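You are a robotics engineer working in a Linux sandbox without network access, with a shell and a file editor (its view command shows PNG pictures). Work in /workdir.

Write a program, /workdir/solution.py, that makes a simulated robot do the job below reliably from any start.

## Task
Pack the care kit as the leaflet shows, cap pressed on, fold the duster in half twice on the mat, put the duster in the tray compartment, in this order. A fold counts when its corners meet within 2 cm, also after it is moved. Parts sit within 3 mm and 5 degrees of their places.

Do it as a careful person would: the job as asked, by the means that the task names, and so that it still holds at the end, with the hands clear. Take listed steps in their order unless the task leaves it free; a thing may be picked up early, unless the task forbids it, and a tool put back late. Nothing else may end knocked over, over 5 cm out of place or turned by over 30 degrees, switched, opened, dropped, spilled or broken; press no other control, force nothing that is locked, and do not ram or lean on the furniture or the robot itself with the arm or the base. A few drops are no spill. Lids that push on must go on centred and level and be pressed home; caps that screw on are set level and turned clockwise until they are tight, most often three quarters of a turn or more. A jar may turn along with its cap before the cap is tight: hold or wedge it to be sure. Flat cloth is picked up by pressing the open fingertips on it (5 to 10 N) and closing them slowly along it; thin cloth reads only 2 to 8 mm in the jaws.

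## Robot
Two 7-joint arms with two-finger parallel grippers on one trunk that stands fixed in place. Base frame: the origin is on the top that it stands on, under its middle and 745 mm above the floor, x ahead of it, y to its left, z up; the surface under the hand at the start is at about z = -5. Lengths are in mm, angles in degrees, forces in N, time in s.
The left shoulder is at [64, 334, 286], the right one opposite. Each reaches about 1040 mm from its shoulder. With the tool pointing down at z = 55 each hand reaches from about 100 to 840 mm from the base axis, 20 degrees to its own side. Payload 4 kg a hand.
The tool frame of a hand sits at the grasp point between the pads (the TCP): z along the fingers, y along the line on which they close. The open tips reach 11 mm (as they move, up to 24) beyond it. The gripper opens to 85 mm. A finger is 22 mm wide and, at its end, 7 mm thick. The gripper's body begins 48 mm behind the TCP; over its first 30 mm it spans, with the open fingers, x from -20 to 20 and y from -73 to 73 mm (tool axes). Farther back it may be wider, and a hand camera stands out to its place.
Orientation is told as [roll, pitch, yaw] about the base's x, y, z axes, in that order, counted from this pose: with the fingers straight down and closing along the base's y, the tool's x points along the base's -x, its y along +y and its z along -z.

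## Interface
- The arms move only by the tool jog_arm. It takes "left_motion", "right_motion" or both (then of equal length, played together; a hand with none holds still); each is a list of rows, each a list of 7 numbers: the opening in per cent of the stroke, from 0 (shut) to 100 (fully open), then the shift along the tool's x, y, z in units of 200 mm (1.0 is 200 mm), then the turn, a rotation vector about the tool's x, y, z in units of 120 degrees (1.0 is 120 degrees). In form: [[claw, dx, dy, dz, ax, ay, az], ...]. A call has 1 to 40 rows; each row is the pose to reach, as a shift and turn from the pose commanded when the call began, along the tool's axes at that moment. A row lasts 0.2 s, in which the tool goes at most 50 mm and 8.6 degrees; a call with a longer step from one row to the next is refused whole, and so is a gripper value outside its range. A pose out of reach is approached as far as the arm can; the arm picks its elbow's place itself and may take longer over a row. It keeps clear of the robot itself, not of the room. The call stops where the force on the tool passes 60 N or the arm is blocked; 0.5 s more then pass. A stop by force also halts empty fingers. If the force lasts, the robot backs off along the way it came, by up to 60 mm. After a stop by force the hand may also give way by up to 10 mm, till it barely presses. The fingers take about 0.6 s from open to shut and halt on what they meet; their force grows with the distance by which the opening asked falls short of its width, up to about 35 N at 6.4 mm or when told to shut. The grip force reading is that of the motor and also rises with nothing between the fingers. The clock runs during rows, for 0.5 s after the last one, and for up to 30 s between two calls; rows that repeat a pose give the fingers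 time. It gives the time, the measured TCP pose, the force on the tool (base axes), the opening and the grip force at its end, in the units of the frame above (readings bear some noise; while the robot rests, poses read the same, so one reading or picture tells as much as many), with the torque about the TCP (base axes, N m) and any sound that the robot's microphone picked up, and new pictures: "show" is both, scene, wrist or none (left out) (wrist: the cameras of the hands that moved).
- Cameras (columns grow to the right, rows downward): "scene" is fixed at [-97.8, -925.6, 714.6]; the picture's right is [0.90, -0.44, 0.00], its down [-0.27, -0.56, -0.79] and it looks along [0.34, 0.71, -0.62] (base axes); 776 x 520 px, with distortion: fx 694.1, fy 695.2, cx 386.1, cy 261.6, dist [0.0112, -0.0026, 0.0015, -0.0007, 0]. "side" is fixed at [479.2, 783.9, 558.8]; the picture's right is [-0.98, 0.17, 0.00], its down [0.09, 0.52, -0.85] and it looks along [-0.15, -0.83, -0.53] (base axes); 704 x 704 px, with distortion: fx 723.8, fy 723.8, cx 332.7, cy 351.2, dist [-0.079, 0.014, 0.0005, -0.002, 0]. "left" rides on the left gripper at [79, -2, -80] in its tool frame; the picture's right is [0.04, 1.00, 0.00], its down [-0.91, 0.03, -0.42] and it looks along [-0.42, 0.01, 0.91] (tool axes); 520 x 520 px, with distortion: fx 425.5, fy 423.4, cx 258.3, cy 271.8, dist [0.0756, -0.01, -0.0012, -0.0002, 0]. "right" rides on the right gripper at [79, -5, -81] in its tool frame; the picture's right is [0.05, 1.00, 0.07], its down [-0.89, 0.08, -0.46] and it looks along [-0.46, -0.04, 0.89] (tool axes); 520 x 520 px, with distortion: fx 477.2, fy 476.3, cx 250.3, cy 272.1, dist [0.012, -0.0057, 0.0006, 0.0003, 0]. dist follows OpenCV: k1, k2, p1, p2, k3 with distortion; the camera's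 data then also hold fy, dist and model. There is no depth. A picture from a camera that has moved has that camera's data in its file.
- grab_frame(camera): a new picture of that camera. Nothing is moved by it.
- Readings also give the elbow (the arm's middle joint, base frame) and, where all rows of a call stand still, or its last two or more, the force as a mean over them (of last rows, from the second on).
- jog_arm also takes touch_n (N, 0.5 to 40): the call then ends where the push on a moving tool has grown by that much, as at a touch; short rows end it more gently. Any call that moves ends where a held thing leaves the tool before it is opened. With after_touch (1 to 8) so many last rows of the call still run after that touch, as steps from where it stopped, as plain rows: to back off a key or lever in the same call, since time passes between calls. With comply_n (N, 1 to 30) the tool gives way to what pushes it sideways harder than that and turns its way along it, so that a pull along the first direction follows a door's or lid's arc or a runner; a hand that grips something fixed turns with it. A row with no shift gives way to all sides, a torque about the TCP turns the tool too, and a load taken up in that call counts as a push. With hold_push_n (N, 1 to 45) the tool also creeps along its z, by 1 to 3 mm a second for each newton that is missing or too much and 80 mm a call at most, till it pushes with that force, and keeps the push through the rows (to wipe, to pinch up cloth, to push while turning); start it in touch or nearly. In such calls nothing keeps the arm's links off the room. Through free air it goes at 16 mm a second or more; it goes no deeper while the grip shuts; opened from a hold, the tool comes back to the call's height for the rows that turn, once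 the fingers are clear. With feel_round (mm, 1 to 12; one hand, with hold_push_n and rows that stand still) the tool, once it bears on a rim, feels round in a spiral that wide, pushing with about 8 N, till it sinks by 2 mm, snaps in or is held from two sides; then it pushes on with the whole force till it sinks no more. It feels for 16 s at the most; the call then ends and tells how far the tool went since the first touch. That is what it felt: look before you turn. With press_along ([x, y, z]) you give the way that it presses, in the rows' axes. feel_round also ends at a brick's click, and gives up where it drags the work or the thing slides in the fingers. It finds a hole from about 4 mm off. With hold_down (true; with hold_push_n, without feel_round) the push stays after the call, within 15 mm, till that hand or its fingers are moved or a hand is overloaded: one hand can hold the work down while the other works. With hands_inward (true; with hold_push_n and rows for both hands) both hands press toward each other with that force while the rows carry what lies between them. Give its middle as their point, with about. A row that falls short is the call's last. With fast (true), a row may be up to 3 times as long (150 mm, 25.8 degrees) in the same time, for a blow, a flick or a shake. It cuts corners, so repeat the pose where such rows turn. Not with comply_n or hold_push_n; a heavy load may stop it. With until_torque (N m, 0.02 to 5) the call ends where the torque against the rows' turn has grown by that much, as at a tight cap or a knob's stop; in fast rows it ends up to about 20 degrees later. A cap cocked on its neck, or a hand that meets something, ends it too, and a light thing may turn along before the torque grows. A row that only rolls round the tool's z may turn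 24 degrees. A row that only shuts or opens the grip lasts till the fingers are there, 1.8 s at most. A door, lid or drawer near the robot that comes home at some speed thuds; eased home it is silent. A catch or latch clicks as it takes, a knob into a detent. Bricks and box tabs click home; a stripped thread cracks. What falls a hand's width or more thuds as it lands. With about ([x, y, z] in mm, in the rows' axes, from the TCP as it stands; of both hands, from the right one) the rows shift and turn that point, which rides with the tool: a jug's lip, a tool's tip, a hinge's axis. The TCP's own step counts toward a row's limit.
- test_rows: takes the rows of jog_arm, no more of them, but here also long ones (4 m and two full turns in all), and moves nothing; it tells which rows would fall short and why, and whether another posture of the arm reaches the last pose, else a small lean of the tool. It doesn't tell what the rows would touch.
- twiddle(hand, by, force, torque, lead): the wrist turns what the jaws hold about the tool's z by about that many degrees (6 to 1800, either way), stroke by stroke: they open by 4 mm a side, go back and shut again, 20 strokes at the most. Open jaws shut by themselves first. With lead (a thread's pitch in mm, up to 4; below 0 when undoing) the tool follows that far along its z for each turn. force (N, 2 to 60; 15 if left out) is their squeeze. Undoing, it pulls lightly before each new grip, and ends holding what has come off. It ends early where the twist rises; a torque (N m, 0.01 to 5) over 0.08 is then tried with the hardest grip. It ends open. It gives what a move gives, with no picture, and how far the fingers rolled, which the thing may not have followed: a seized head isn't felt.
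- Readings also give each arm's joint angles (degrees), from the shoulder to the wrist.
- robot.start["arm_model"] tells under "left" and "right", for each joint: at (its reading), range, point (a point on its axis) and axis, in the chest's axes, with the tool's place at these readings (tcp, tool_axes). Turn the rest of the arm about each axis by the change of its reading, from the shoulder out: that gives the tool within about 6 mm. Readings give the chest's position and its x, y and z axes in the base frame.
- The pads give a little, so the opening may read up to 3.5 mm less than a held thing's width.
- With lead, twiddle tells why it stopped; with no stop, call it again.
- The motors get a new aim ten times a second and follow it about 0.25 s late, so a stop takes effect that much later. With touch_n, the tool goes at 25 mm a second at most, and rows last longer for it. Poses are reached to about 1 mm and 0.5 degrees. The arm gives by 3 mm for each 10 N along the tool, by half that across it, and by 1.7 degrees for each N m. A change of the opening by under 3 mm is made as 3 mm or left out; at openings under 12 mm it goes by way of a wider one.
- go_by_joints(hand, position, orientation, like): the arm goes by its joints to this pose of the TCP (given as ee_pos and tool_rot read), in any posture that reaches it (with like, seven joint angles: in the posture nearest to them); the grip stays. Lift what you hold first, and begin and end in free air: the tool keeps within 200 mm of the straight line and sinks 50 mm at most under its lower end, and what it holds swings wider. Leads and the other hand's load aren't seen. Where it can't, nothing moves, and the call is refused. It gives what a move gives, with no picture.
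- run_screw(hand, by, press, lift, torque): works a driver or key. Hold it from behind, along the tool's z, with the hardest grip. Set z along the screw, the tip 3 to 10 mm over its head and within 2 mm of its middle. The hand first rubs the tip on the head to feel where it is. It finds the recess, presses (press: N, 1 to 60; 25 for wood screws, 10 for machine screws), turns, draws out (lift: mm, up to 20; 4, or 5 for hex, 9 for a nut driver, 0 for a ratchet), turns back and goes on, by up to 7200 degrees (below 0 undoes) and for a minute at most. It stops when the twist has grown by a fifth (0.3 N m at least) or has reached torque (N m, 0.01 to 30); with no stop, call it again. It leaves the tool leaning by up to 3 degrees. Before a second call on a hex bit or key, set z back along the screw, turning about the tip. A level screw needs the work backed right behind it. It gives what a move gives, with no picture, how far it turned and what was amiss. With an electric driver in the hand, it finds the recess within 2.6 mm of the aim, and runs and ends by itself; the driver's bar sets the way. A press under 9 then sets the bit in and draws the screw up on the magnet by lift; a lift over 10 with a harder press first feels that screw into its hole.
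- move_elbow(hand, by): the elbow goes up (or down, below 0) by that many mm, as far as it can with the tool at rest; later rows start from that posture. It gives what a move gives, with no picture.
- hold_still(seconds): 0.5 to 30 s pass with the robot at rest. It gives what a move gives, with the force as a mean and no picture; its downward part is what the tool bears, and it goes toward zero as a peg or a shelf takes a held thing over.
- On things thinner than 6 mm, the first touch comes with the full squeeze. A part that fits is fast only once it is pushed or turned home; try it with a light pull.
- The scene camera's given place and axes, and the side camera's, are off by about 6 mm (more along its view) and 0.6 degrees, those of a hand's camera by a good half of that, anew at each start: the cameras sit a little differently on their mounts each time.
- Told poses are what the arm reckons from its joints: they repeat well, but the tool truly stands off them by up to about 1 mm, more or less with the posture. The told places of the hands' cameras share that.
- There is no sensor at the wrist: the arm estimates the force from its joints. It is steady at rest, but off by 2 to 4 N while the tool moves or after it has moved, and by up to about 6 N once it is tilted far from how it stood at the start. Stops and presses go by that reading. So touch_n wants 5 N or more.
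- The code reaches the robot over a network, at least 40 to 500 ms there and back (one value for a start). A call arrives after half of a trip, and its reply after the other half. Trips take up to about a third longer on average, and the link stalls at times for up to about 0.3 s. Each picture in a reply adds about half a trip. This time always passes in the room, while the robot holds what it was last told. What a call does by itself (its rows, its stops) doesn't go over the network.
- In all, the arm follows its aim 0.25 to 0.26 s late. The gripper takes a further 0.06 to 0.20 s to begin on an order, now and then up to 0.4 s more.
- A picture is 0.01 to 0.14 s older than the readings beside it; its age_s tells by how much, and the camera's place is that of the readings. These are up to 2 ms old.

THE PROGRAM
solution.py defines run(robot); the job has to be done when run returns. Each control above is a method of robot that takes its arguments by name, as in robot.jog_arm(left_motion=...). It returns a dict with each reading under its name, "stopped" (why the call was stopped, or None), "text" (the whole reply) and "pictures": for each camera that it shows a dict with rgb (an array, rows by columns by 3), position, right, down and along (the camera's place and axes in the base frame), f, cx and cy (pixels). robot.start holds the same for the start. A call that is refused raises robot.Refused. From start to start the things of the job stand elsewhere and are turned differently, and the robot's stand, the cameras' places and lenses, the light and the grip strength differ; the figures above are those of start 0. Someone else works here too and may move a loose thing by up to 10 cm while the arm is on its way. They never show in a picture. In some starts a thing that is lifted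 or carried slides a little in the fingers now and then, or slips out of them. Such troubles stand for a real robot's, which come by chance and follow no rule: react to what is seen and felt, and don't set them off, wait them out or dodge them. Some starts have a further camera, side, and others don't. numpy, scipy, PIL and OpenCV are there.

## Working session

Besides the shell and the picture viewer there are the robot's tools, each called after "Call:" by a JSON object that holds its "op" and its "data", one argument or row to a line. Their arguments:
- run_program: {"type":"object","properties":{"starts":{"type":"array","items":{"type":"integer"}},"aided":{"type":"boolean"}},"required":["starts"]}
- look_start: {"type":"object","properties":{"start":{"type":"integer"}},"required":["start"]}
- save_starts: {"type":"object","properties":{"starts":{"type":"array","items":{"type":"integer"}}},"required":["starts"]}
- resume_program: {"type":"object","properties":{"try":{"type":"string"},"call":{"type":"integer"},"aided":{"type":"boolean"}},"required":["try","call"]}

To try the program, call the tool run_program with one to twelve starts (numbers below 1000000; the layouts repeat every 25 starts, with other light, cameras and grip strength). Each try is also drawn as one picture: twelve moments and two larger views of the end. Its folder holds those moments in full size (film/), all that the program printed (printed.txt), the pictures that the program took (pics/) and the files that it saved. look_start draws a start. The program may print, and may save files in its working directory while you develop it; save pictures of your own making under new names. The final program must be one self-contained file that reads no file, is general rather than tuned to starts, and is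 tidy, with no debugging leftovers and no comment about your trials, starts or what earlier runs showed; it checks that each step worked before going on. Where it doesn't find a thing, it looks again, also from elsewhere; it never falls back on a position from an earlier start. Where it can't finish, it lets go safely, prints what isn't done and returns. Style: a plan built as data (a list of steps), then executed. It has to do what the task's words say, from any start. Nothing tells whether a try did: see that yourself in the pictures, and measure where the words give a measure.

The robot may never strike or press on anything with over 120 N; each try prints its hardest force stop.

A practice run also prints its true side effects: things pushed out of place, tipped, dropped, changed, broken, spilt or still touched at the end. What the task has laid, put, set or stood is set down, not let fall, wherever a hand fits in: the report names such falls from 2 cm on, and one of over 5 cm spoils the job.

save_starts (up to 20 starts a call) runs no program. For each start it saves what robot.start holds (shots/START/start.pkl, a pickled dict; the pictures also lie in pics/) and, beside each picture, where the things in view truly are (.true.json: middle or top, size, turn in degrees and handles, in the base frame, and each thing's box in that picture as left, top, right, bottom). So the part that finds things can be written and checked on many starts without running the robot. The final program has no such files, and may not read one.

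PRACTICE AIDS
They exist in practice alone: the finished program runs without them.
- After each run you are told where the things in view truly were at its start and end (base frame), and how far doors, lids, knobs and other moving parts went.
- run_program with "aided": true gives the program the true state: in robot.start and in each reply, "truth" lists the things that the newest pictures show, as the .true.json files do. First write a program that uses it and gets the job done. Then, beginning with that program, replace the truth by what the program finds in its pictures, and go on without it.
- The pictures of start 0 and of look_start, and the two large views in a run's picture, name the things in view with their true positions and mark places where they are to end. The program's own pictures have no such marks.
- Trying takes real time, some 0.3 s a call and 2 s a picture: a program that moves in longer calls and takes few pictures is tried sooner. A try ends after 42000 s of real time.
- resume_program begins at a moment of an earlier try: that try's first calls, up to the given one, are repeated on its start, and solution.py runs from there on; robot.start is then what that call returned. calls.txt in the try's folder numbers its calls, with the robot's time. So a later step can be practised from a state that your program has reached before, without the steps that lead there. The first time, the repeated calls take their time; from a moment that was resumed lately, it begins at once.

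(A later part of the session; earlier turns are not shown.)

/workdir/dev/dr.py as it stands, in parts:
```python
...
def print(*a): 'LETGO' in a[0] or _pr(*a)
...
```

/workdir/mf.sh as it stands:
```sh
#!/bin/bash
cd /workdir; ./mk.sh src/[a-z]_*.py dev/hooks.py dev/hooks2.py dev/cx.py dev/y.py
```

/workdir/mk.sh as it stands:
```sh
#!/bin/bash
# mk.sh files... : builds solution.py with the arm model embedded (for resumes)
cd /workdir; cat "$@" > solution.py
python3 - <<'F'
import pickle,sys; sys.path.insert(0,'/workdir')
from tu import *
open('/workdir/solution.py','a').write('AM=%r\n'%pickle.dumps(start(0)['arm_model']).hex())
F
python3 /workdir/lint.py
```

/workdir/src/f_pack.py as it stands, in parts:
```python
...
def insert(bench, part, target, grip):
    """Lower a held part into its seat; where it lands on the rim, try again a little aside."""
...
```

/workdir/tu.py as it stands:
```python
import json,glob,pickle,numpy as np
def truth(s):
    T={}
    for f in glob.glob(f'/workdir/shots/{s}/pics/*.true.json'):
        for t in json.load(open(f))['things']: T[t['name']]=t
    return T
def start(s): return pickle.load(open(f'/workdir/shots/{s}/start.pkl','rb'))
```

```bash
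cd /workdir && cat dev/hooks.py dev/hooks2.py dev/cx.py dev/y.py; echo ------; cat dev/x.py dev/tb.py; ls dev
```

```text
# ---- dev hooks
import pickle, time
_LOG=open('log.txt','w')
def log(*a): _LOG.write(' '.join(str(np.round(x,1).tolist()) if isinstance(x,(np.ndarray,float)) else str(x) for x in a)+'\n'); _LOG.flush()
TRUTH={}
_call=Body.call
def _logged(self,control,**k):
    try: r=_call(self,control,**k)
    except Trouble as e: log('REFUSED',e); raise
    Body.n=getattr(Body,'n',0)+1
    extra=[l[:200] for l in r['text'].split('\n') if not l.startswith(('left_','right_','chest','t:','picture')) and 'joints allow' not in l]
    for h in ('left','right'):
        if h+'_motion' in k or k.get('hand')==h:
            log('#%d t%.1f'%(Body.n,r['t']),control[:3],h[0],{a:b for a,b in k.items() if a in('touch_n','hold_push_n','feel_round','comply_n')} or '',r[h+'_ee_pos'],r[h+'_tool_rot'],'F',r[h+'_force'],'gap',r[h+'_finger_gap'],r[h+'_finger_force'],'q',[round(x) for x in r[h+'_joint angles']],extra or '')
    return r
Body.call=_logged
class Spy:
    def __init__(s,r):
        s._r=r
        if 'arm_model' not in r.start: r.start['arm_model']=pickle.loads(bytes.fromhex(AM))
        for t in r.start.get('truth',[]): TRUTH[t['name']]=t
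    def __getattr__(s,k): return getattr(s._r,k)
    def grab_frame(s,camera):
        r=s._r.grab_frame(camera=camera); Body.n=getattr(Body,'n',0)+1
        for t in r.get('truth',[]):
            o=TRUTH.get(t['name']); TRUTH[t['name']]=t
        Spy.last=r
        log('#%d PIC'%Body.n,camera,getattr(Spy,'tag',''))
        return r

import builtins, traceback, sys
DATA=[]; TN={p:('small wax tin' if p is TIN else p.name) for p in LOOSE+RACKED}
def print(*a): log('REP !!',*[str(x)[:230] for x in a])
def _stack(): return '/'.join(f.name for f in traceback.extract_stack()[:-2] if f.name not in('<module>','run','carry_out','_run','w','_look','<genexpr>','look_at','_co','_judge') and 'solution' in f.filename)
def _look(self):
    Spy.tag=_stack(); p=self.body.robot.grab_frame(camera=self.name)['pictures'][self.name]
    DATA.append(dict(tag=Spy.tag,n=Body.n,pic={**p,'rgb':cv2.imencode('.png',p['rgb'])[1]},truth=Spy.last.get('truth'),hand=self.name,cam=(self.camera_error.at,self.camera_error.axes),
        reply={k:v for k,v in self.body.reply.items() if k.startswith(('left_','right_'))}))
    return View(self,p)
Arm.look=_look
def terr(part,pose):
    t=TRUTH.get(TN[part])
    return (pose.out(part.middle)-t['centre'],'tilt',round(np.degrees(np.arccos(np.clip(pose.axes[2,2],-1,1)))),t['tilt']) if t else (pose.out(part.middle),'tilt',round(np.degrees(np.arccos(np.clip(pose.axes[2,2],-1,1)))))
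def trace(o,name,f):
    g=o[name] if isinstance(o,dict) else getattr(o,name)
    def w(*a,**k):
        t=time.process_time(); r=g(*a,**k); log('TR',name,*f(r,*a,**k),'(%.1fs)'%(time.process_time()-t)); return r
    o.__setitem__(name,w) if isinstance(o,dict) else setattr(o,name,w)
G_=globals()
trace(Bench,'judge',lambda r,b,p,*a,**k:(_stack().split('/')[-2:],p.name,[round(float(x[1]),2) for x in r[:3]],*(terr(p,r[0][0]) if r else ())))
trace(G_,'plan_transfer',lambda r,b,p,*a:(p.name,)+((r.cost,'pitch',round(np.degrees(np.arctan2(r.grip.axes[2,0],-r.grip.axes[2,2])))) if r else (None,)))
trace(G_,'grip_seen',lambda r,p,g,v,*a:(p.name,(g@r.inverse()).at,spin_of((g@r.inverse()).axes),round(support(p.shape,v.tool@r.inverse(),[v]),2)*100,*terr(p,v.tool@r.inverse())))
trace(G_,'proud_by',lambda r,b,p:(p.name,r,TRUTH and TRUTH[TN[p]]['foot_top_z'][0]-TRUTH['wooden tray']['foot_top_z'][1]-p.seat.at[2]))
def _P(p): return None if p is None else (p.at,p.axes)
def dump_state(b):
    return dict(n=Body.n,cloth=_P(b.cloth),tone=b.cloth_tone,ov=b.overlap,**{k:_P(getattr(b,k)) for k in('tray','mat','rack','leaflet')},places={p.name:_P(q) for p,q in b.places.items()},packed=[p.name for p in b.packed],cam=[_P(b.left.camera_error),_P(b.right.camera_error)],searching=b.searching,tcp=b.right.pose.at)
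def load_state(b,s):
    N={p.name:p for p in TN}
    for k in('tray','mat','rack','leaflet'): setattr(b,k,s[k] and Pose(*s[k]))
    b.places={N[k]:Pose(*v) for k,v in s['places'].items()}; b.packed=[N[k] for k in s['packed']]; b.searching=s['searching']
    if s.get('cloth'): b.cloth=Pose(*s['cloth']); b.cloth_tone=s['tone']; b.overlap=s['ov']
    b.left.camera_error,b.right.camera_error=[Pose(*c) for c in s['cam']]
STATES={}
_carry=carry_out
def _co(b,step):
    STATES[step.name]=dump_state(b); log('REP STEP',step.name,'#%d'%Body.n); return _carry(b,step)
carry_out=_co
_run=run
def run(robot):
    try: _run(Spy(robot))
    except Exception: log('REP CRASH',traceback.format_exc()[-900:])
    finally: pickle.dump(DATA,open('data.pkl','wb')); pickle.dump(STATES,open('states.pkl','wb')); log('REP END')

def corners(b,arm=None):
    (arm or b.right).look(); return np.array(TRUTH['duster']['own_corners'])
def spread(C): return round(max(norm(p-q) for p in C for q in C))
def rep(b,name,frame,arm=None):
    C=corners(b,arm); D=frame.into(C)
    log('REP >',name,spread(C) if spread(C)<200 else '',str(np.round(D-(D.mean(0) if spread(C)<200 else 0)).astype(int).tolist()).replace(' ',''),'top',round(TRUTH['duster']['top_z']-b.mat.at[2])); return C
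OV=OB=None; _os=overlap_seen
def overlap_seen(b): G_['OB']=b; G_['OV']=_os(b); return OV
_lo=lay_off
def lay_off(H,line,gap,*a):
    if gap==13: log('REP > overlap',OV,_os(OB),'lean',round(np.degrees(np.arccos(line.axes[2,2]))))
    _lo(H,line,gap,*a)
I_=lambda a:str(np.round(a).astype(int).tolist()).replace(' ','')
_fc=find_cloth
def find_cloth(b,face,d):
    was=b.cloth; v=_fc(b,face,d); o=[]
    if TRUTH: C=np.array(TRUTH['duster']['own_corners']); o=[spread(C) if spread(C)<150 else '',I_(b.cloth.into(C)[:,:2])]
    log('REP >',face.name[-5:],*o,'d',I_(was.into(b.cloth.at)[:2]),'s%.2f y%.2f/%.2f'%(support(face,b.cloth,v),np.median(yellowness(b.cloth.out(face.spots),v)),face.overhang(b.cloth,v,b.cloth_tone)),*NOTE); NOTE.clear(); return v
NOTE=[]
_so=set_overlap
def set_overlap(b,o): NOTE.extend(['ov',float(b.overlap),o]); _so(b,o)
_pinch=pinch
def pinch(H,l): n=Body.n; _pinch(H,l); NOTE.extend(['pinch',Body.n-n]+[h.arm.gap for h in H])
_take=Scoop.take
def take(s,h,fr): _take(s,h,fr); h.arm.look(); NOTE.extend(['scoop',h.arm.gap])
Scoop.take=take
------
I_=lambda a:str(np.round(a).astype(int).tolist()).replace(' ','')
TC=lambda:np.array(TRUTH['duster']['own_corners'])
def cloth_bench(b,attempt=0):
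    G_['B_']=b; truth_bench(b); T=b.tray
    if 'DRY' not in G_: b.calibrate(b.right); b.mat=b.mat+(b.tray.at[2]-T.at[2])*Z; log('REP > tray',T.into(b.tray.at))
    b.packed=list(TN); G_['V']=VARS.get(sid(b.body.robot),{}); G_.update(V); log('REP > V',*V.items())
_fc=find_cloth
def find_cloth(b,face,d):
    if 'DRY' in G_:
        if face is DUSTER: C=TC(); b.cloth=upright(C.mean(0),b.mat.yaw+wrap(bearing(C[3]-C[0])-b.mat.yaw,90))
        park(b,b.left); return b.look_at(b.right,b.cloth.at,d,35,10)
    was=b.cloth; v=_fc(b,face,d); C=TC()
    log('REP >',face.name[-5:],spread(C) if spread(C)<150 else '',I_(b.cloth.into(C)[:,:2]),'d',I_(was.into(b.cloth.at)[:2]),'s%.2f c%.2f f%.2f'%(support(face,b.cloth,v),cover(b.cloth.out(face.spots),v,b.cloth_tone),face.overhang(b.cloth,v,b.cloth_tone))); return v
def check_unmoved(b,face):
    v=[b.right.look()]; p=fit(face,b.cloth,v,(3,3,2,0,0,1),reaches=(8,5,3),pivot=b.cloth.into(b.right.pose.at)); G_['UM']='um%.2f/%d'%(support(face,p,v),len(hits(face,p,v)))
_pinch=pinch
def pinch(H,l): _pinch(H,l); log('REP > pinch',UM,*[(h.place,h.arm.gap) for h in H])
_take=Scoop.take
def take(s,h,fr):
    _take(s,h,fr); h.arm.look(); log('REP > scoop',UM,h.arm.gap)
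Scoop.take=take
PLAN=[Step('bench',cloth_bench)]+[replace(s,attempts=1) for s in PLAN if 'duster' in s.name or 'fold' in s.name]
VARS={}
if "DRY" in G_: check_corners=lambda *a:0; check_stowed=0; PLAN=PLAN[:-1]

def tpose(n): t=TRUTH[n]; return upright([*t['centre'][:2],t['foot_top_z'][0]],t['yaw'])
def truth_bench(b,attempt=0):
    T=TRUTH; park(b,b.left)
    if not all(k in T for k in list(TN.values())+['mat','tray compartment','duster']): b.look_around(OVERVIEW,600,0)
    z=T['mat']['top'][2]-3; c=T['tray compartment']
    b.tray=upright([*c['top'][:2],z+30],c['yaw']+90)@upright(-70*X); b.mat=upright(T['mat']['top'],T['mat']['yaw']+90)
    b.leaflet=tpose('leaflet').turned(90*Z)@upright(-95*X) if 'leaflet' in T else b.mat@upright([197,-200,-3])
    S=[tpose(TN[p]) for p in RACKED]; b.rack=upright(level(np.mean([s.at for s in S],0))+(z+18)*Z,S[0].yaw+90)
    b.places={p:tpose(TN[p]) for p in TN if TN[p] in T}; b.searching=False
base0.py
base1.py
cx.py
dr.py
hooks.py
hooks2.py
ids.py
l.py
pack1.py
pp.py
pq.py
r1.py
r10.py
r11.py
r12.py
r2.py
r3.py
r4.py
r5.py
r6.py
r7.py
r8.py
r9.py
run1.py
run2.py
tb.py
x.py
x_full.py
y.py
```

```bash
cd /workdir && cat src/e_bench.py src/d_things.py
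```

```text
# ---------------------------------------------------------------------------------------------
# Finding things
# ---------------------------------------------------------------------------------------------

NOMINAL_TABLE = -5.0
LIKELY = 0.42
WIDE = (14, 9, 6, 4, 3)
OVERVIEW = ((-20, 430), (20, 430), (56, 530))
SWEEP = ((95, 170), (30, 170), (15, 400), (8, 630), (-22, 630), (-20, 400),
         (-30, 170), (-55, 400), (-52, 630), (-90, 400), (-90, 170))


class Bench:
    """What is known of the work on the table, and the ways to look at it."""

    def __init__(self, robot):
        self.body = Body(robot)
        self.left, self.right = self.body.left, self.body.right
        self.tray = self.mat = self.rack = self.leaflet = self.cloth = self.cloth_tone = None
        self.places, self.last_near, self.packed = {}, {}, []
        self.searching, self.tray_moved = True, False
        self.overlap = 0    # how far the folded duster's upper half lies beyond the lower one

    @property
    def table(self):
        return NOMINAL_TABLE if self.tray is None else self.tray.at[2] - TRAY_HEIGHT

    def ground(self):
        """The table and the low things on which a part can rest."""
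        blocks = [Block(upright(self.table * Z), (-2e3, -2e3, -500), (2e3, 2e3, 0))]
        for pose, (x, y) in ((self.mat, MAT_HALF), (self.rack, RACK_HALF)):
            blocks += [] if pose is None else [Block(pose, (-x, -y, -40), (x, y, 0))]
        if self.tray is not None:
            (x, y), (length, width) = TRAY_HALF, COMPARTMENT_HALF
            near, far = COMPARTMENT_MIDDLE[0] - length, COMPARTMENT_MIDDLE[0] + length
            blocks += [Block(self.tray, (x0, y0, -40), (x1, y1, top)) for x0, y0, x1, y1, top in (
                (-x, -y, near, y, 0), (far, -y, x, y, 0), (-x, -y, x, -width, 0), (-x, width, x, y, 0),
                (-x, -y, x, y, -COMPARTMENT_DEPTH))]
        return blocks

    def floor_at(self, point):
        """The height of the ground under a point."""
        tops = [(block, block.pose.at[2] + block.high[2]) for block in self.ground()]
        return max(top for block, top in tops if block.distance(level(point) + (top - 1) * Z) < 0)

    def parts(self, *without):
        places = self.places | {part: self.tray @ part.seat for part in self.packed}
        return [part.block(pose) for part, pose in places.items() if part not in without]

    def room(self):
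        """The robot's trunk, the leaning leaflet and all that is behind it."""
        blocks = self.body.blocks(self.table)
        if self.leaflet is not None:
            blocks += [Block(self.leaflet, (LEAFLET_DEPTH, -2e3, -500), (2e3, 2e3, 2e3))]
            blocks += [Block(self.leaflet, (LEAFLET_RISE[0] * step / 8, -LEAFLET_HALF, -40),
                             (LEAFLET_DEPTH, LEAFLET_HALF, LEAFLET_RISE[2] * (step + 1) / 8)) for step in range(8)]
        return blocks

    def blocks(self, arm, *without):
        """All that an arm has to keep clear of. While a part is missing, it may stand anywhere."""
        other = self.left if arm is self.right else self.right
        unknown = [Block(upright(self.table * Z), (-2e3, -2e3, 0), (2e3, 2e3, 95))] if self.searching else []
        return self.ground() + self.parts(*without) + self.room() + other.blocks() + unknown

    def look_at(self, arm, target, distance, turn=0.0, pitch=20.0, part=None):
        """Take a picture of a point from as near to the wanted distance, turn and pitch as is safe."""
        blocks, screens = self.blocks(arm), self.parts(part) + self.room()
        changes = product((0, -40, 50, 110, 200), (0, -20, 20, -45, 45), (0, -10, 10, -20, 20, -32, 32))
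        for farther, aside, tip in sorted(changes, key=lambda change: norm(np.divide(change, (60, 30, 12)))):
            axes = hand_axes(bearing(target - arm.shoulder) + 180 + turn + aside, pitch + tip)
            pose = Pose(target - axes @ arm.mount.out((distance + farther) * (Z - 0.08 * Y)), axes)
            if arm.slack(pose) < 3 or arm.clearance([pose], blocks) < 22:
                continue
            sight = np.linspace(target, (pose @ arm.mount).at, 40)
            if part is None or all(block.distance(sight).min() > 3 for block in screens):
                try:
                    arm.travel(pose, blocks)
                except Refusal:
                    break
                arm.move(pose)
                return [arm.look()]
        return []

    def look_around(self, spots, distance, offset):
        """Pictures of spots on the table, each given by its bearing and distance from the right arm."""
        foot = level(self.right.shoulder) + self.table * Z
        return [view for azimuth, radius in spots for view in self.look_at(
            self.right, foot + spin((azimuth + offset) * Z) @ X * radius, distance, pitch=min(25, radius / 14))]

    def find_tray(self, views):
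        rests = [upright((self.table + TRAY_HEIGHT) * Z, yaw) for yaw in range(0, 360, 3)]
        guesses = seek(TRAY, rests, views, 400 * X, 620, 3)[:4]
        give = (10, 10, 10 if self.tray is None else 0, 0, 0, 3)
        self.tray = confirmed("tray", best_fit(TRAY, guesses, views, give, reaches=(10, 6, 4)), 0.5)
        self.tray_moved = False

    def calibrate(self, arm, views=()):
        """Look at the tray from all round, and correct by it where the camera sits on the hand."""
        views = list(views)
        for distance, turn, pitch in ((360, 0, 10), (260, -80, 5), (260, 0, -15), (260, 80, 5)):
            views += self.look_at(arm, self.tray.out(-85 * X), distance, turn, pitch)
        self.tray = fit(TRAY, self.tray, views, (10, 10, 10, 0, 0, 3), self.parts(), (14, 10, 6, 3, 2),
                        camera_give=(3, 3, 3, 0.4, 0.4, 0.4))
        if support(TRAY, self.tray, views, self.parts()) < 0.6:
            arm.camera_error = upright(np.zeros(3))
            raise Trouble("the tray does not look right from near by")

    def find_mat(self, views):
        rests = [upright((self.table + MAT_HEIGHT) * Z, self.tray.yaw + turn) for turn in range(-44, 45, 2)]
        guesses = seek(MAT, rests, views, self.tray.at, 620, 3)[:4]
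        self.mat = confirmed("mat", best_fit(MAT, guesses, views, (10, 10, 0, 0, 0, 3), reaches=(10, 6, 4)), 0.7)

    def find_leaflet(self, views):
        guesses = [guess for guess in seek(LEAFLET, [upright(self.table * Z, self.mat.yaw)], views, self.mat.at, 700, 3)
                   if 0 < self.mat.into(guess.at)[0] - MAT_HALF[0] < 120]
        guesses = [guess @ upright(aside * Y) for guess in guesses[:1] for aside in range(-12, 13, 4)]
        self.leaflet = confirmed("leaflet", best_fit(LEAFLET, guesses, views, (10, 10, 0, 0, 0, 1)), 0.5)

    def find_rack(self, views):
        """Find the rack: the likeliest outline of one in which parts are seen to stand."""
        rests = [upright((self.table + RACK_HEIGHT) * Z, yaw) for yaw in range(0, 180, 3)]
        taken = self.ground()[1:] + self.room()
        guesses = (guess for guess in seek(RACK, rests, views, self.right.shoulder + 300 * X, 520, 2.5)[:200]
                   if all(block.distance(guess.out(RACK.points) - 16 * Z).min() > 3 for block in taken)
                   and tone_miss(RACK_TONE, guess.out(0.75 * RACK.points), views) < 0.9)
        racks = [fit(RACK, guess, views, (10, 10, 0, 0, 0, 3), reaches=(6, 4, 3)) for guess in islice(guesses, 4)]
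        for self.rack in sorted(racks, key=lambda rack: -hits(RACK, rack, views).sum() * support(RACK, rack, views)):
            if places := self.read_rack():
                self.places = places
                return
        self.rack = None
        raise Trouble("the rack was not found")

    def rack_holes(self):
        return [self.rack @ upright([hole, 0, -RACK_DEPTH]) for hole in RACK_HOLES]

    def read_rack(self):
        """The poses of the parts that stand in the rack's holes, if there are several."""
        across = wrap(self.rack.yaw + 90 - bearing(self.rack.at - self.right.shoulder), 180)
        views = [view for turn in (across, across - np.copysign(150, across))
                 for view in self.look_at(self.right, self.rack.at + 20 * Z, 310, turn, 0)]
        self.rack = fit(RACK, self.rack, views, (3, 3, 0, 0, 0, 2), reaches=(5, 3))
        table = [[self.judge(part, [hole], views, (1.5, 1.5, 0.5, 0, 0, 0))[0] for hole in self.rack_holes()]
                 for part in RACKED]
        order = linear_sum_assignment([[score for _, score in row] for row in table], maximize=True)[1]
        seen = {part: row[hole] for part, row, hole in zip(RACKED, table, order)}
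        several = sum(score > LIKELY for _, score in seen.values()) > 1
        return {part: pose for part, (pose, score) in seen.items() if several and score > LIKELY / 2}

    def is_free(self, point, *without):
        return all(block.distance(point) > 4 for block in self.parts(*without) + self.room())

    def screens(self, part):
        """What may hide a part."""
        return self.ground() + self.parts(part, BOTTLE if part is CAP else part) + self.body.blocks(self.table)

    def judge(self, part, guesses, views, give=None, reaches=(6, 4, 3)):
        """Fit guesses at a part's pose and score them by outline and colour, the best attested first.

        With no give named, the part only slides and turns on level ground.
        """
        screens, scored = self.screens(part), []
        for guess in guesses:
            up = abs(guess.axes[2])
            pose = fit(part.shape, guess, views, give or np.r_[5 - 4.8 * up, 8 * up], screens, reaches)
            found = hits(part.shape, pose, views, screens)
            score = found.sum() / max(len(found), 30) + part.faint - 0.3 * part.tone_miss(pose, views) ** 2
            hole = part.depth * (abs(pose.axes[2, 2]) > 0.8)    # how far it can be below ground
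            score -= max(np.mean(block.distance(pose.out(part.skin) + hole * Z) < -3) for block in self.ground())
            scored.append((score * len(found) ** 0.4, pose, score))
        return [each[1:] for each in sorted(scored, key=lambda each: -each[0])]

    def tipped(self, part, poses, angle, views):
        """Scored poses of a part that is tipped by about this angle out of the given ones."""
        guesses = [guess for pose in poses for guess in part.propped(pose, angle)]
        return self.judge(part, guesses, views, (4, 4, 4, 9, 9, 9), WIDE)

    def slots(self, part):
        """The poses that a part has if it stands in one of the holes that take it."""
        holes = [self.tray @ other.seat for other in (RACKED if part in RACKED else [part])]
        holes += self.rack_holes() if part in RACKED else []
        return [hole + rise * Z for hole in holes for rise in range(0, part.depth, 4)
                if part is CAP or self.is_free(hole.out(part.middle), part)]

    def sightings(self, part, views, middle, span, fallen, hints=()):
        """Where the views may show a part, with scores, best first."""
        guesses = list(hints)
        for floor in self.table + np.array([0, RACK_HEIGHT, TRAY_HEIGHT] if fallen else [0]):
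            poses = seek(part.shape, part.rests(floor, fallen), views, middle, span)[:400]
            rises = ((pose, self.floor_at(pose.out(part.middle)) - floor) for pose in poses
                     if self.is_free(pose.out(part.middle), part) and part.tone_miss(pose, views) < 1.3)
            guesses += islice((pose + rise * Z for pose, rise in rises if abs(rise) < 7), 8)
        guesses += [pose for pose in self.slots(part) if fallen and norm(level(pose.at - middle)) < span]
        scored = distinct(part, self.judge(part, guesses, views, reaches=WIDE))
        for count, angle in ((3, 18), (1, 10)) if fallen else ():
            poses = [pose for pose, _ in scored[:count]]
            scored += [(pose, score - 0.1) for pose, score in self.tipped(part, poses, angle, views)
                       if part is CAP or self.is_free(pose.out(part.middle), part)]
            scored = distinct(part, sorted(scored, key=lambda each: -each[1]))
        return scored

    def confirm(self, part, guess, fallen):
        """Look from two sides whether a part is about at this pose, and if so note just how it lies."""
        views = [view for turn in (-55, 55)
                 for view in self.look_at(self.right, guess.out(part.middle), 250, turn, -5, part)]
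        if not views:
            return False
        middle = guess.out(part.middle)
        hints = [rest + level(middle) for rest in part.rests(self.floor_at(middle), fallen, coarse=True)]
        pose, score = self.sightings(part, views, middle, 70, fallen, [guess] + hints)[0]
        if score > LIKELY:
            self.places[part] = pose
        return score > LIKELY

    def lose(self, part, near):
        """Note that a part has to be looked for again, first round this place."""
        self.places.pop(part, None)
        self.last_near[part] = level(near) + self.table * Z

    def search(self, part):
        """Look for a part that may have fallen or been moved: first near by, then all over the table."""
        self.searching = True
        self.right.move(self.right.raised(self.right.aim, self.table + 170, 0, False))
        self.right.set_gap(STROKE)
        for views, middle, span in self.surveys(self.last_near.get(part)):
            for guess, score in self.sightings(part, views, middle, span, True)[:3]:
                if score > LIKELY / 3 and self.confirm(part, guess, True):
                    self.searching = False
                    return
        raise Trouble(f"the {part.name} was not found")

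    def surveys(self, near):
        """Sets of pictures, taken as they are asked for, each with the middle and span of what it covers."""
        if near is not None:
            yield [view for turn in (-70, 0, 70) for view in self.look_at(self.right, near, 420, turn, 14)], near, 230
        for offset in (0, 17):
            yield self.look_around(SWEEP + OVERVIEW[-1:], 440, offset), self.right.shoulder + 300 * X, 620


def distinct(part, scored):
    """The scored poses of a part, less those that lie close to an earlier one."""
    middles = [pose.out(part.middle) for pose, _ in scored]
    return [each for index, each in enumerate(scored)
            if all(norm(middles[index] - other) > 20 for other in middles[:index])]


def confirmed(name, scored, least):
    """The best of the scored poses, if it scores well enough."""
    if not scored or scored[0][1] < least:
        raise Trouble(f"the {name} was not found")
    return scored[0][0]


def find_furniture(bench, attempt):
    """Find the tray, the mat and the leaflet."""
    park(bench, bench.left)
    views = bench.look_around(OVERVIEW, 600, (0, -18, 14)[attempt % 3])
    bench.find_tray(views)
    bench.calibrate(bench.right, views)
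    bench.find_mat(views)
    bench.find_leaflet(views)


def find_parts(bench, attempt):
    """Find the rack and all the parts of the kit."""
    bench.rack, bench.places = None, {}
    views = bench.look_around(SWEEP, 440, (0, 17, -12)[attempt % 3])
    bench.find_rack(views)
    bench.read_rack()
    for part in LOOSE + RACKED:
        if part not in bench.places:
            sightings = bench.sightings(part, views, bench.right.shoulder + 300 * X, 520, False)
            if not any(score > LIKELY / 2 and bench.confirm(part, guess, False) for guess, score in sightings[:2]):
                bench.search(part)
                bench.searching = True
    bench.searching = False


def park(bench, arm):
    """Put a hand out of the way, high up by its own shoulder: on the outer side once that is known to be free."""
    blocks = bench.blocks(arm)
    for azimuth in np.sign(arm.shoulder[1]) * np.array([-20] if bench.leaflet is None else [70, 110, 30, -20]):
        pose = Pose(arm.shoulder + spin(azimuth * Z) @ X * 150 + 165 * Z, hand_axes(azimuth + 180))
        if arm.clearance([pose], blocks) > 45:
            break
    arm.travel(pose, blocks)


# ---------------------------------------------------------------------------------------------
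# The things of the job
# ---------------------------------------------------------------------------------------------

@dataclass(frozen=True, eq=False)
class Part:
    """A part of the kit, with its seat in the tray. Its frame is in the middle of its foot."""
    name: str
    shape: object
    seat: Pose
    depth: float      # how far it goes into its seat
    overlap: float    # how far down from its top the fingers reach
    tone: tuple
    faint: float = 0  # the share of its outline that hardly shows
    bare: float = 1   # the share of it that its label leaves to be seen

    @property
    def middle(self):
        return self.shape.height / 2 * Z

    @property
    def skin(self):
        return self.shape.skin

    def block(self, pose):
        x, y = self.shape.half
        return Block(pose, (-x, -y, 0), (x, y, self.shape.height), 0 if self.shape.rough else x)

    def turned(self, pose, rotation_vector):
        """The pose turned about the part's middle, in the part's own axes."""
        return pose @ Pose(self.middle, spin(rotation_vector)) @ upright(-self.middle)

    def propped(self, pose, angle):
        """The pose, either way round, tipped by an angle about one end or the other, but not into the ground."""
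        poses = [start @ Pose(end, spin(turn)) @ upright(-end) for start in (pose, self.turned(pose, 180 * Y))
                 for end in (0 * Z, 2 * self.middle) for turn in ring(angle, 0, 6)]
        return [each for each in poses if each.out(self.middle)[2] > pose.out(self.middle)[2] - 3]

    def rest(self, spot, axes):
        """Its pose with these axes, resting on a level surface with its middle above the spot."""
        pose = Pose(-level(axes @ self.middle), axes)
        return pose + spot + -pose.out(self.skin)[:, 2].min() * Z

    def rests(self, floor, fallen, coarse=False):
        """The poses in which it may stand, or also lie or lean, on a level surface at the origin."""
        if self.shape.rough:
            turns = product([0 * X, 90 * X, 90 * Y] if fallen else [0 * X], range(0, 180, 20 if coarse else 12))
        else:
            squat = self.shape.height < 2 * self.shape.half[0]
            turns = [(0 * X, 0)] + [(90 * Y, yaw) for yaw in range(0, 360, 20 if coarse else 6) if fallen]
            turns += [(180 * X, 0)] if fallen and squat else []
            turns += product([62 * Y, 118 * Y], range(0, 360, 10)) if fallen and not (squat or coarse) else []
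        return [self.rest(floor * Z, spin(yaw * Z) @ spin(tip)) for tip, yaw in turns]

    def tone_miss(self, pose, views):
        core = np.vstack([self.middle + share * (self.skin - self.middle) for share in (0.3, 0.7)])
        return min(tone_miss(self.tone, pose.out(core), views, share) for share in {1, self.bare})


STICK = Round([(6, 0), (7, 1), (7, 58), (6, 60)], [(7, 1), (6.1, 60)])
TIN = Part("wax tin", Round([(24, 0), (25, 1.2), (25, 27), (24, 28)], [(25, 1.2), (24.3, 27.8), (20.2, 28)]),
           upright([-66, 60, -14]), 14, 16, (0.0, 0.2, 0.15))
CORK = Part("cork block", Speckled((22.5, 15), 34), upright([-56, -3, -18], 90), 18, 18, (0.12, 0.15, 0.75))
BOTTLE = Part("oil bottle",
              Round([(15, 0), (15.4, 1.2), (15.4, 59), (16, 60), (9, 72), (7.8, 72.1), (7.8, 83), (7, 84)],
                    [(15.6, 1.4), (16, 60), (9, 72), (7.4, 83.7)]),
              upright([-60, -66, -24]), 24, 52, (0.37, -0.55, 0.3), 0.08, 0.3)
CAP = Part("bottle cap", Round([(11.5, 0), (11.5, 16), (10.5, 17)], [(8.3, 0), (11.5, 0), (10.9, 16.7)]),
           BOTTLE.seat + 72 * Z, 12, 13, (0.0, 0.5, 0.1))
WHITE = Part("white wax stick", STICK, upright([-130, -69, -24]), 24, 28, (0.03, 0.3, 0.15))
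WALNUT = Part("walnut wax stick", STICK, upright([-130, -23, -24]), 24, 28, (0.18, -0.9, 0.3))
BEECH = Part("beech wax stick", STICK, upright([-130, 23, -24]), 24, 28, (0.25, -0.05, 0.2))
BRUSH = Part("wax brush", Round([(7, 0), (7.8, 1), (7.8, 54), (8.2, 70), (9.5, 84), (7, 90)],
                                [(7.8, 1), (8.1, 54.5), (8.4, 70.2), (7.1, 90)]),
             upright([-130, 69, -24]), 24, 55, (0.25, -0.3, 0.2), 0.08)
LOOSE, RACKED = (TIN, CORK, BOTTLE, CAP), (WHITE, WALNUT, BEECH, BRUSH)
EITHER_END_UP, MAY_JAM = (CORK, WHITE, WALNUT, BEECH), (TIN, CORK)

TRAY_HALF, TRAY_HEIGHT = (168, 100), 30
COMPARTMENT_MIDDLE, COMPARTMENT_HALF, COMPARTMENT_DEPTH = (70, 0), (90, 92), 24
TRAY = Flat(rectangle_outline(0, 0, *TRAY_HALF, 12), rectangle_outline(*COMPARTMENT_MIDDLE, *COMPARTMENT_HALF, 12),
            rectangle_outline(*CORK.seat.at[:2], 15.5, 23, 6),
            *(circle_outline(*part.seat.at[:2], 0, radius, round(8 + radius / 1.5)) for part, radius in
              ((TIN, 25.4), (BOTTLE, 16.5), (WHITE, 7.5), (WALNUT, 7.5), (BEECH, 7.5), (BRUSH, 8.5))))
RACK_HALF, RACK_HEIGHT, RACK_HOLES, RACK_DEPTH = (100, 19), 18, (-75, -25, 25, 75), 14
RACK_TONE = (0.0, -0.3, 0.25)
RACK = Flat(rectangle_outline(0, 0, *RACK_HALF, 5))
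MAT_HALF, MAT_HEIGHT = (175, 190), 3
MAT = Flat(rectangle_outline(0, 0, *MAT_HALF, 12))
LEAFLET_HALF, LEAFLET_RISE, LEAFLET_DEPTH = 210, np.array([138, 0, 262]), 200
LEAFLET = Flat(line_outline(-LEAFLET_HALF * Y, LEAFLET_HALF * Y, 7),
               *(line_outline(side * Y, side * Y + LEAFLET_RISE / 5, 3) for side in (-LEAFLET_HALF, LEAFLET_HALF)))
DUSTER_HALF, DUSTER_SHORT_HALF, FOLDED = 139, 135, 138


def stripe(start, end, spacing=12):
    """Both edges of one of the duster's red lines."""
    aside = 2.15 * np.cross(Z, unit(np.subtract(end, start)))
    return joined(line_outline(start + side * aside, end + side * aside, spacing, margin=5) for side in (-1, 1))


class Face(Flat):
    """The upper face of the duster: its hems and lines, spots between the lines, and a fringe of spots beside it."""

    def __init__(self, name, xs, ys, outlines, fringe):
        super().__init__(*outlines)
        self.name = name
        self.spots = np.vstack([ring(20, 0, 4) + middle for middle in product(xs, ys, [0])])
        self.fringe = [line_outline((*a, 0), (*b, 0), 10)[0] for a, b in zip(fringe, fringe[1:])]

    def overhang(self, pose, views, tone):
        """The share of the fringe that has cloth on it, on the worst side."""
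        return max(cover(pose.out(side), views, tone or np.inf) for side in self.fringe)


def yellowness(points, views):
    """The log of green over blue at each point that shows."""
    colours = np.vstack([sample(view.soft, view.project(points))[view.sees(points)] for view in views]) + 15
    return np.log(colours[:, 1] / colours[:, 2])


def cover(points, views, tone=None):
    """The share of the points that are as yellow as the tone or, without one, as the best of them."""
    yellow = yellowness(points, views)
    return np.mean(yellow > (tone or np.quantile(yellow, 0.75)) - 0.3) if len(yellow) > 8 else 0


DUSTER = Face("open duster", (-105, -35, 35, 105), (-105, -35, 35, 105),
              [rectangle_outline(0, 0, DUSTER_HALF, DUSTER_SHORT_HALF, 9),
               *(stripe((x, -DUSTER_SHORT_HALF, 0), (x, DUSTER_SHORT_HALF, 0)) for x in (-70, 0, 70))],
              [(-161, -161), (-161, 161), (161, 161)])
# Once the duster is folded, its frame is at its near left corner.
STRIP = Face("duster folded once", (35, 100), (-35, -105, -160),
             [line_outline(0 * X, 110 * X, 6), line_outline(0 * Y, -190 * Y, 8), stripe((70, 0, 0), (70, -190, 0)),
              *(stripe((0, y, 0), (110, y, 0)) for y in (-70, -140))],
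             [(-22, -170), (-22, 22), (158, 22), (158, -170)])
CROSS_LINE = Flat(stripe(-55 * X, 55 * X, 3))
SQUARE = Face("duster folded twice", (35, 100), (-35, -100),
              [line_outline(0 * X, 100 * X, 6), line_outline(0 * Y, -100 * Y, 6),
               stripe((70, 0, 0), (70, -110, 0)), stripe((0, -70, 0), (110, -70, 0))],
              [(-22, -156), (-22, 22), (156, 22), (156, -156), (-22, -156)])
```

```bash
cd /workdir && ./mf.sh
```

```text
(no output)
```

Call:
{"op": "run_program", "data": {
  "starts": [508],
  "aided": true
}}

```text
start 508: the program ran to its end; ended at 598 s after 305 calls; force stops 0; side effects: none; picture: runs/124_start508/film.png
truly, at the start (base frame, mm): small wax tin middle [415.0, -442.0, 8.0], turned 125.0 degrees; cork block middle [124.0, -414.0, 11.0], turned -153.0 degrees; oil bottle middle [373.0, -249.0, 36.0], turned -129.0 degrees; wax brush middle [315.0, -349.0, 43.0], turned -86.0 degrees; beech wax stick middle [365.0, -346.0, 28.0], turned -86.0 degrees; walnut wax stick middle [265.0, -352.0, 28.0], turned -86.0 degrees; white wax stick middle [414.0, -342.0, 28.0], turned -86.0 degrees; bottle cap middle [658.0, -276.0, 3.0], turned -31.0 degrees; duster middle [357.0, 227.0, -2.0], its own corners [[186.0, 318.0, -2.0], [261.0, 58.0, -2.0], [528.0, 135.0, -2.0], [453.0, 395.0, -2.0]], 99% lying open; mat top [352.0, 205.0, -3.0], turned -86.0 degrees; tray compartment top [445.0, -99.0, 0.0], turned -85.0 degrees; leaflet middle [659.0, 20.0, 127.0], turned -86.0 degrees; wooden tray middle [375.0, -105.0, 9.0], turned -85.0 degrees
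truly, at the end (base frame, mm): small wax tin middle [305.0, -50.0, 24.0], turned -169.0 degrees; cork block middle [124.0, -414.0, 11.0], turned -153.0 degrees; oil bottle middle [373.0, -249.0, 36.0], turned -129.0 degrees; wax brush middle [315.0, -349.0, 43.0], turned -86.0 degrees; beech wax stick middle [365.0, -346.0, 28.0], turned -86.0 degrees; walnut wax stick middle [265.0, -352.0, 28.0], turned -86.0 degrees; white wax stick middle [414.0, -342.0, 28.0], turned -86.0 degrees; bottle cap middle [658.0, -276.0, 3.0], turned -31.0 degrees; duster middle [357.0, 227.0, -2.0], its own corners [[186.0, 318.0, -2.0], [261.0, 58.0, -2.0], [528.0, 135.0, -2.0], [453.0, 395.0, -2.0]], 99% lying open; mat top [352.0, 205.0, -3.0], turned -86.0 degrees; tray compartment top [445.0, -99.0, 0.0], turned -85.0 degrees; wooden tray middle [375.0, -105.0, 9.0], turned -85.0 degrees
```

```bash
cd /workdir && awk '/REP STEP pack the cork/{f=1} f' runs/124_start508/log.txt | head -34 | cut -c1-420
```

```text
REP STEP pack the cork block #132
TR plan_transfer cork block 89.4 pitch -40 (0.1s)
#133 t243.5 jog r  [308.4, -33.5, 161.5] [-0.1, -15.0, -81.4] F [0.5, -0.3, 1.7] gap 44.0 0.0 q [56, 28, -2, 100, 12, 63, 34] 
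#134 t247.8 go_ r  [273.1, -568.4, 81.5] [0.1, -40.1, -153.1] F [3.1, 0.9, 2.5] gap 44.0 0.0 q [-20, 42, 1, 112, 33, 60, 22] 
#135 t250.0 go_ r  [132.4, -410.9, 81.7] [0.1, -39.7, -153.4] F [1.0, 1.3, 1.2] gap 44.0 0.1 q [2, 34, 0, 144, 24, 42, 1] 
#136 t250.8 jog r  [132.7, -411.0, 81.5] [0.0, -39.8, -153.4] F [1.0, 1.4, 1.4] gap 44.0 0.0 q [1, 34, 0, 143, 24, 42, 1] 
#137 PIC right pack/advance/approach
TR judge ['advance', 'approach'] cork block [0.84] [0.5, -0.3, -1.5] tilt 0 0 (0.0s)
#138 t252.0 jog r  [132.3, -410.7, 82.1] [0.0, -40.4, -153.4] F [0.6, 1.2, 1.1] gap 44.0 0.0 q [2, 35, 0, 143, 24, 43, 1] 
#139 t253.0 jog r  [132.1, -409.9, 81.5] [0.0, -39.8, -152.9] F [0.6, 1.0, 1.8] gap 44.4 0.1 q [2, 34, 0, 144, 24, 42, 1] 
#140 t254.0 jog r  [131.7, -411.0, 81.2] [0.0, -39.7, -153.5] F [0.9, 1.4, 1.8] gap 44.0 0.0 q [1, 34, 0, 144, 24, 42, 1] 
#141 t255.0 jog r  [133.6, -410.4, 82.2] [0.0, -40.4, -153.4] F [0.3, 1.4, 1.7] gap 44.4 0.1 q [2, 35, 0, 143, 24, 43, 1] 
#142 t257.7 jog r {'touch_n': 9} [133.2, -410.2, 40.6] [0.0, -39.7, -153.5] F [1.2, 1.3, 2.5] gap 44.0 0.1 q [3, 44, 2, 144, 27, 32, -3] ["stopped in row 10 (right hand): the force on the tool changed by as much as was asked; the commanded pose now lies on the row's line, as far along as the tool got"]
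#143 t259.1 jog r  [133.7, -409.9, 40.4] [0.2, -39.6, -153.4] F [0.6, 1.4, 3.5] gap 52.4 0.0 q [4, 44, 2, 144, 28, 32, -3] 
#144 t260.3 jog r  [132.9, -410.0, 80.8] [0.3, -40.1, -153.3] F [0.7, 0.9, -0.1] gap 52.4 0.1 q [2, 35, 0, 143, 24, 42, 1] 
REP !! pack the cork block: the fingers met something above the cork block
#145 t261.7 jog l  [201.1, 278.3, 450.2] [-0.2, 0.2, 159.9] F [0.8, 0.1, 0.7] gap 85.1 0.0 q [19, -22, 0, 96, 0, 105, 1] 
#145 t261.7 jog r  [134.0, -409.7, 133.4] [0.3, -40.0, -153.4] F [0.9, 1.8, 0.4] gap 52.4 0.1 q [0, 23, -2, 141, 20, 55, 7] 
#146 t262.5 jog r  [134.2, -409.7, 162.8] [0.3, -40.0, -153.3] F [1.1, 1.0, 0.5] gap 52.4 0.1 q [0, 17, -3, 139, 18, 62, 10] 
#147 t264.3 jog r  [135.1, -410.2, 162.3] [0.3, -40.1, -153.4] F [2.2, 0.0, 0.7] gap 84.7 0.1 q [0, 18, -3, 139, 18, 62, 10] 
#148 t267.7 go_ r  [112.4, -440.3, 359.1] [0.0, 4.0, 82.4] F [0.0, -0.7, -0.3] gap 85.1 0.0 q [-59, -30, 0, 117, 2, 90, -39] 
#149 t268.5 jog r  [112.6, -440.4, 358.9] [0.1, 3.9, 82.5] F [-0.1, -0.7, -0.4] gap 85.1 0.1 q [-59, -30, 0, 117, 3, 90, -39] 
#150 PIC right pack/search/surveys
#151 t271.8 go_ r  [137.1, -435.2, 310.2] [-0.1, 3.8, 132.4] F [-0.7, 0.6, 1.5] gap 85.1 0.1 q [-54, -29, 1, 125, 0, 80, 8] 
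#152 t272.6 jog r  [137.1, -435.3, 310.4] [-0.1, 3.8, 132.3] F [-0.9, 0.5, 1.5] gap 85.1 0.1 q [-54, -29, 1, 125, 0, 80, 7] 
#153 PIC right pack/search/surveys
#154 t274.0 go_ r  [166.3, -475.2, 309.7] [-0.1, 3.7, 132.3] F [-0.7, 1.6, 1.1] gap 85.1 0.0 q [-54, -21, 1, 122, 0, 75, 7] 
#155 t281.9 go_ r  [81.0, -508.5, 298.3] [-0.2, 24.0, -137.7] F [0.2, 0.6, 1.8] gap 85.1 0.0 q [-94, -2, 11, 116, -12, 87, 150] 
#156 t283.2 go_ r  [77.3, -480.2, 297.9] [0.1, 24.1, -137.5] F [-0.7, -0.4, 2.0] gap 85.1 0.0 q [-102, -6, 5, 119, -11, 88, 152] 
#157 t283.9 jog r  [77.2, -480.4, 298.0] [0.1, 24.1, -137.5] F [-0.6, -0.3, 2.1] gap 85.1 0.1 q [-102, -6, 5, 119, -11, 88, 152] 
#158 PIC right pack/search/surveys
TR judge ['search', 'sightings'] cork block [0.85, 0.43, 0.28] [0.6, -1.6, -1.2] tilt 0 0 (1.1s)
TR judge ['sightings', 'tipped'] cork block [0.91, 0.91, 0.9] [1.0, -0.9, -4.4] tilt 1 0 (3.4s)
TR judge ['sightings', 'tipped'] cork block [0.92, 0.92, 0.9] [1.3, -1.2, -4.1] tilt 2 0 (1.4s)
```

```bash
cd /workdir && grep -E "touch_n|plan_transfer|approach'\]" runs/124_start508/log.txt | cut -c1-230; python3 - <<'F'
import sys; sys.path.insert(0,'/workdir')
from tu import *
m=start(0)['arm_model']['right']; print(m['range']); print(m['point'])
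F
grep -h "touch_n': 9" runs/1[01]*_start*/log.txt runs/12*_start*/log.txt | grep stopped | cut -c1-190 | head -40; grep -h "touch_n': 9" runs/*_start*/log.txt | wc -l
```

```text
TR plan_transfer wax tin 0.3 pitch 0 (0.1s)
TR judge ['advance', 'approach'] wax tin [0.68] [1.3, -1.1, -1.1] tilt 0 0 (0.0s)
#104 t195.7 jog r {'touch_n': 9} [416.8, -442.9, 25.3] [0.0, -0.1, 159.6] F [-0.7, 1.5, 3.2] gap 64.0 0.0 q [-17, 36, 1, 120, -2, 23, -1] 
#123 t227.3 jog r {'touch_n': 6} [305.8, -49.9, 46.2] [0.0, -0.2, -135.3] F [-0.7, 0.3, 3.1] gap 49.3 25.8 q [37, 35, -15, 119, 19, 28, -22] 
TR plan_transfer cork block 89.4 pitch -40 (0.1s)
TR judge ['advance', 'approach'] cork block [0.84] [0.5, -0.3, -1.5] tilt 0 0 (0.0s)
#142 t257.7 jog r {'touch_n': 9} [133.2, -410.2, 40.6] [0.0, -39.7, -153.5] F [1.2, 1.3, 2.5] gap 44.0 0.1 q [3, 44, 2, 144, 27, 32, -3] ["stopped in row 10 (right hand): the force on the tool changed by as much as was asked; the 
TR plan_transfer cork block 89.3 pitch -40 (0.1s)
TR judge ['advance', 'approach'] cork block [0.84] [0.8, -0.4, -1.8] tilt 0 0 (0.0s)
#173 t324.3 jog r {'touch_n': 9} [133.2, -410.1, 40.6] [-0.1, -39.6, -153.0] F [1.3, 1.8, 2.7] gap 44.4 0.1 q [4, 44, 2, 144, 28, 32, -3] ["stopped in row 10 (right hand): the force on the tool changed by as much as was asked; the
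TR plan_transfer cork block 88.9 pitch -40 (0.1s)
TR judge ['advance', 'approach'] cork block [0.83] [0.4, -0.3, -1.7] tilt 0 0 (0.0s)
#204 t391.0 jog r {'touch_n': 9} [133.1, -410.3, 38.5] [0.1, -39.0, -153.4] F [0.9, 0.9, 2.9] gap 44.4 0.1 q [4, 44, 3, 144, 28, 31, -3] ["stopped in row 10 (right hand): the force on the tool changed by as much as was asked; the 
TR plan_transfer cork block 91.1 pitch -40 (0.1s)
TR judge ['advance', 'approach'] cork block [0.83] [0.8, -0.1, -1.7] tilt 0 0 (0.0s)
#237 t459.2 jog r {'touch_n': 9} [133.0, -410.0, 40.3] [-0.1, -39.6, -152.8] F [0.5, 0.3, 1.1] gap 44.4 0.0 q [3, 44, 2, 144, 28, 32, -3] ["stopped in row 10 (right hand): the force on the tool changed by as much as was asked; the
TR plan_transfer cork block 88.8 pitch -40 (0.1s)
TR judge ['advance', 'approach'] cork block [0.84] [0.6, -0.1, -1.8] tilt 0 0 (0.0s)
#270 t526.9 jog r {'touch_n': 9} [133.4, -410.0, 39.8] [0.3, -39.4, -153.7] F [1.7, 1.9, 4.0] gap 44.0 0.0 q [4, 44, 3, 144, 27, 32, -3] ["stopped in row 10 (right hand): the force on the tool changed by as much as was asked; the 
TR plan_transfer cork block 88.9 pitch -40 (0.1s)
TR judge ['advance', 'approach'] cork block [0.81] [0.5, -0.2, -1.7] tilt 0 0 (0.0s)
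#302 t594.1 jog r {'touch_n': 9} [133.3, -410.7, 38.5] [0.2, -39.0, -153.2] F [0.1, 0.7, 2.4] gap 44.0 0.0 q [4, 44, 3, 144, 28, 31, -4] ["stopped in row 10 (right hand): the force on the tool changed by as much as was asked; the 
[[-175.0, 175.0], [-126.0, 126.0], [-175.0, 175.0], [2.0, 145.0], [-175.0, 175.0], [-117.0, 117.0], [-175.0, 175.0]]
[[60.0, -330.0, -128.3], [62.9, -334.5, 0.0], [94.8, -321.9, 207.7], [126.3, -298.3, 414.5], [308.0, -392.5, 374.3], [399.0, -443.0, 354.3], [399.4, -443.1, 186.9]]
#909 t2289.6 jog r {'touch_n': 9} [286.1, -323.6, 19.8] [-11.4, -29.4, 101.2] F [0.9, 0.7, 0.7] gap 28.1 0.1 q [-44, 43, -8, 144, -71, 24, 28] ["stopped in row 12 (right hand): the force on 
#142 t257.7 jog r {'touch_n': 9} [133.2, -410.2, 40.6] [0.0, -39.7, -153.5] F [1.2, 1.3, 2.5] gap 44.0 0.1 q [3, 44, 2, 144, 27, 32, -3] ["stopped in row 10 (right hand): the force on the to
#173 t324.3 jog r {'touch_n': 9} [133.2, -410.1, 40.6] [-0.1, -39.6, -153.0] F [1.3, 1.8, 2.7] gap 44.4 0.1 q [4, 44, 2, 144, 28, 32, -3] ["stopped in row 10 (right hand): the force on the t
#204 t391.0 jog r {'touch_n': 9} [133.1, -410.3, 38.5] [0.1, -39.0, -153.4] F [0.9, 0.9, 2.9] gap 44.4 0.1 q [4, 44, 3, 144, 28, 31, -3] ["stopped in row 10 (right hand): the force on the to
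#237 t459.2 jog r {'touch_n': 9} [133.0, -410.0, 40.3] [-0.1, -39.6, -152.8] F [0.5, 0.3, 1.1] gap 44.4 0.0 q [3, 44, 2, 144, 28, 32, -3] ["stopped in row 10 (right hand): the force on the t
#270 t526.9 jog r {'touch_n': 9} [133.4, -410.0, 39.8] [0.3, -39.4, -153.7] F [1.7, 1.9, 4.0] gap 44.0 0.0 q [4, 44, 3, 144, 27, 32, -3] ["stopped in row 10 (right hand): the force on the to
#302 t594.1 jog r {'touch_n': 9} [133.3, -410.7, 38.5] [0.2, -39.0, -153.2] F [0.1, 0.7, 2.4] gap 44.0 0.0 q [4, 44, 3, 144, 28, 31, -4] ["stopped in row 10 (right hand): the force on the to
718
```

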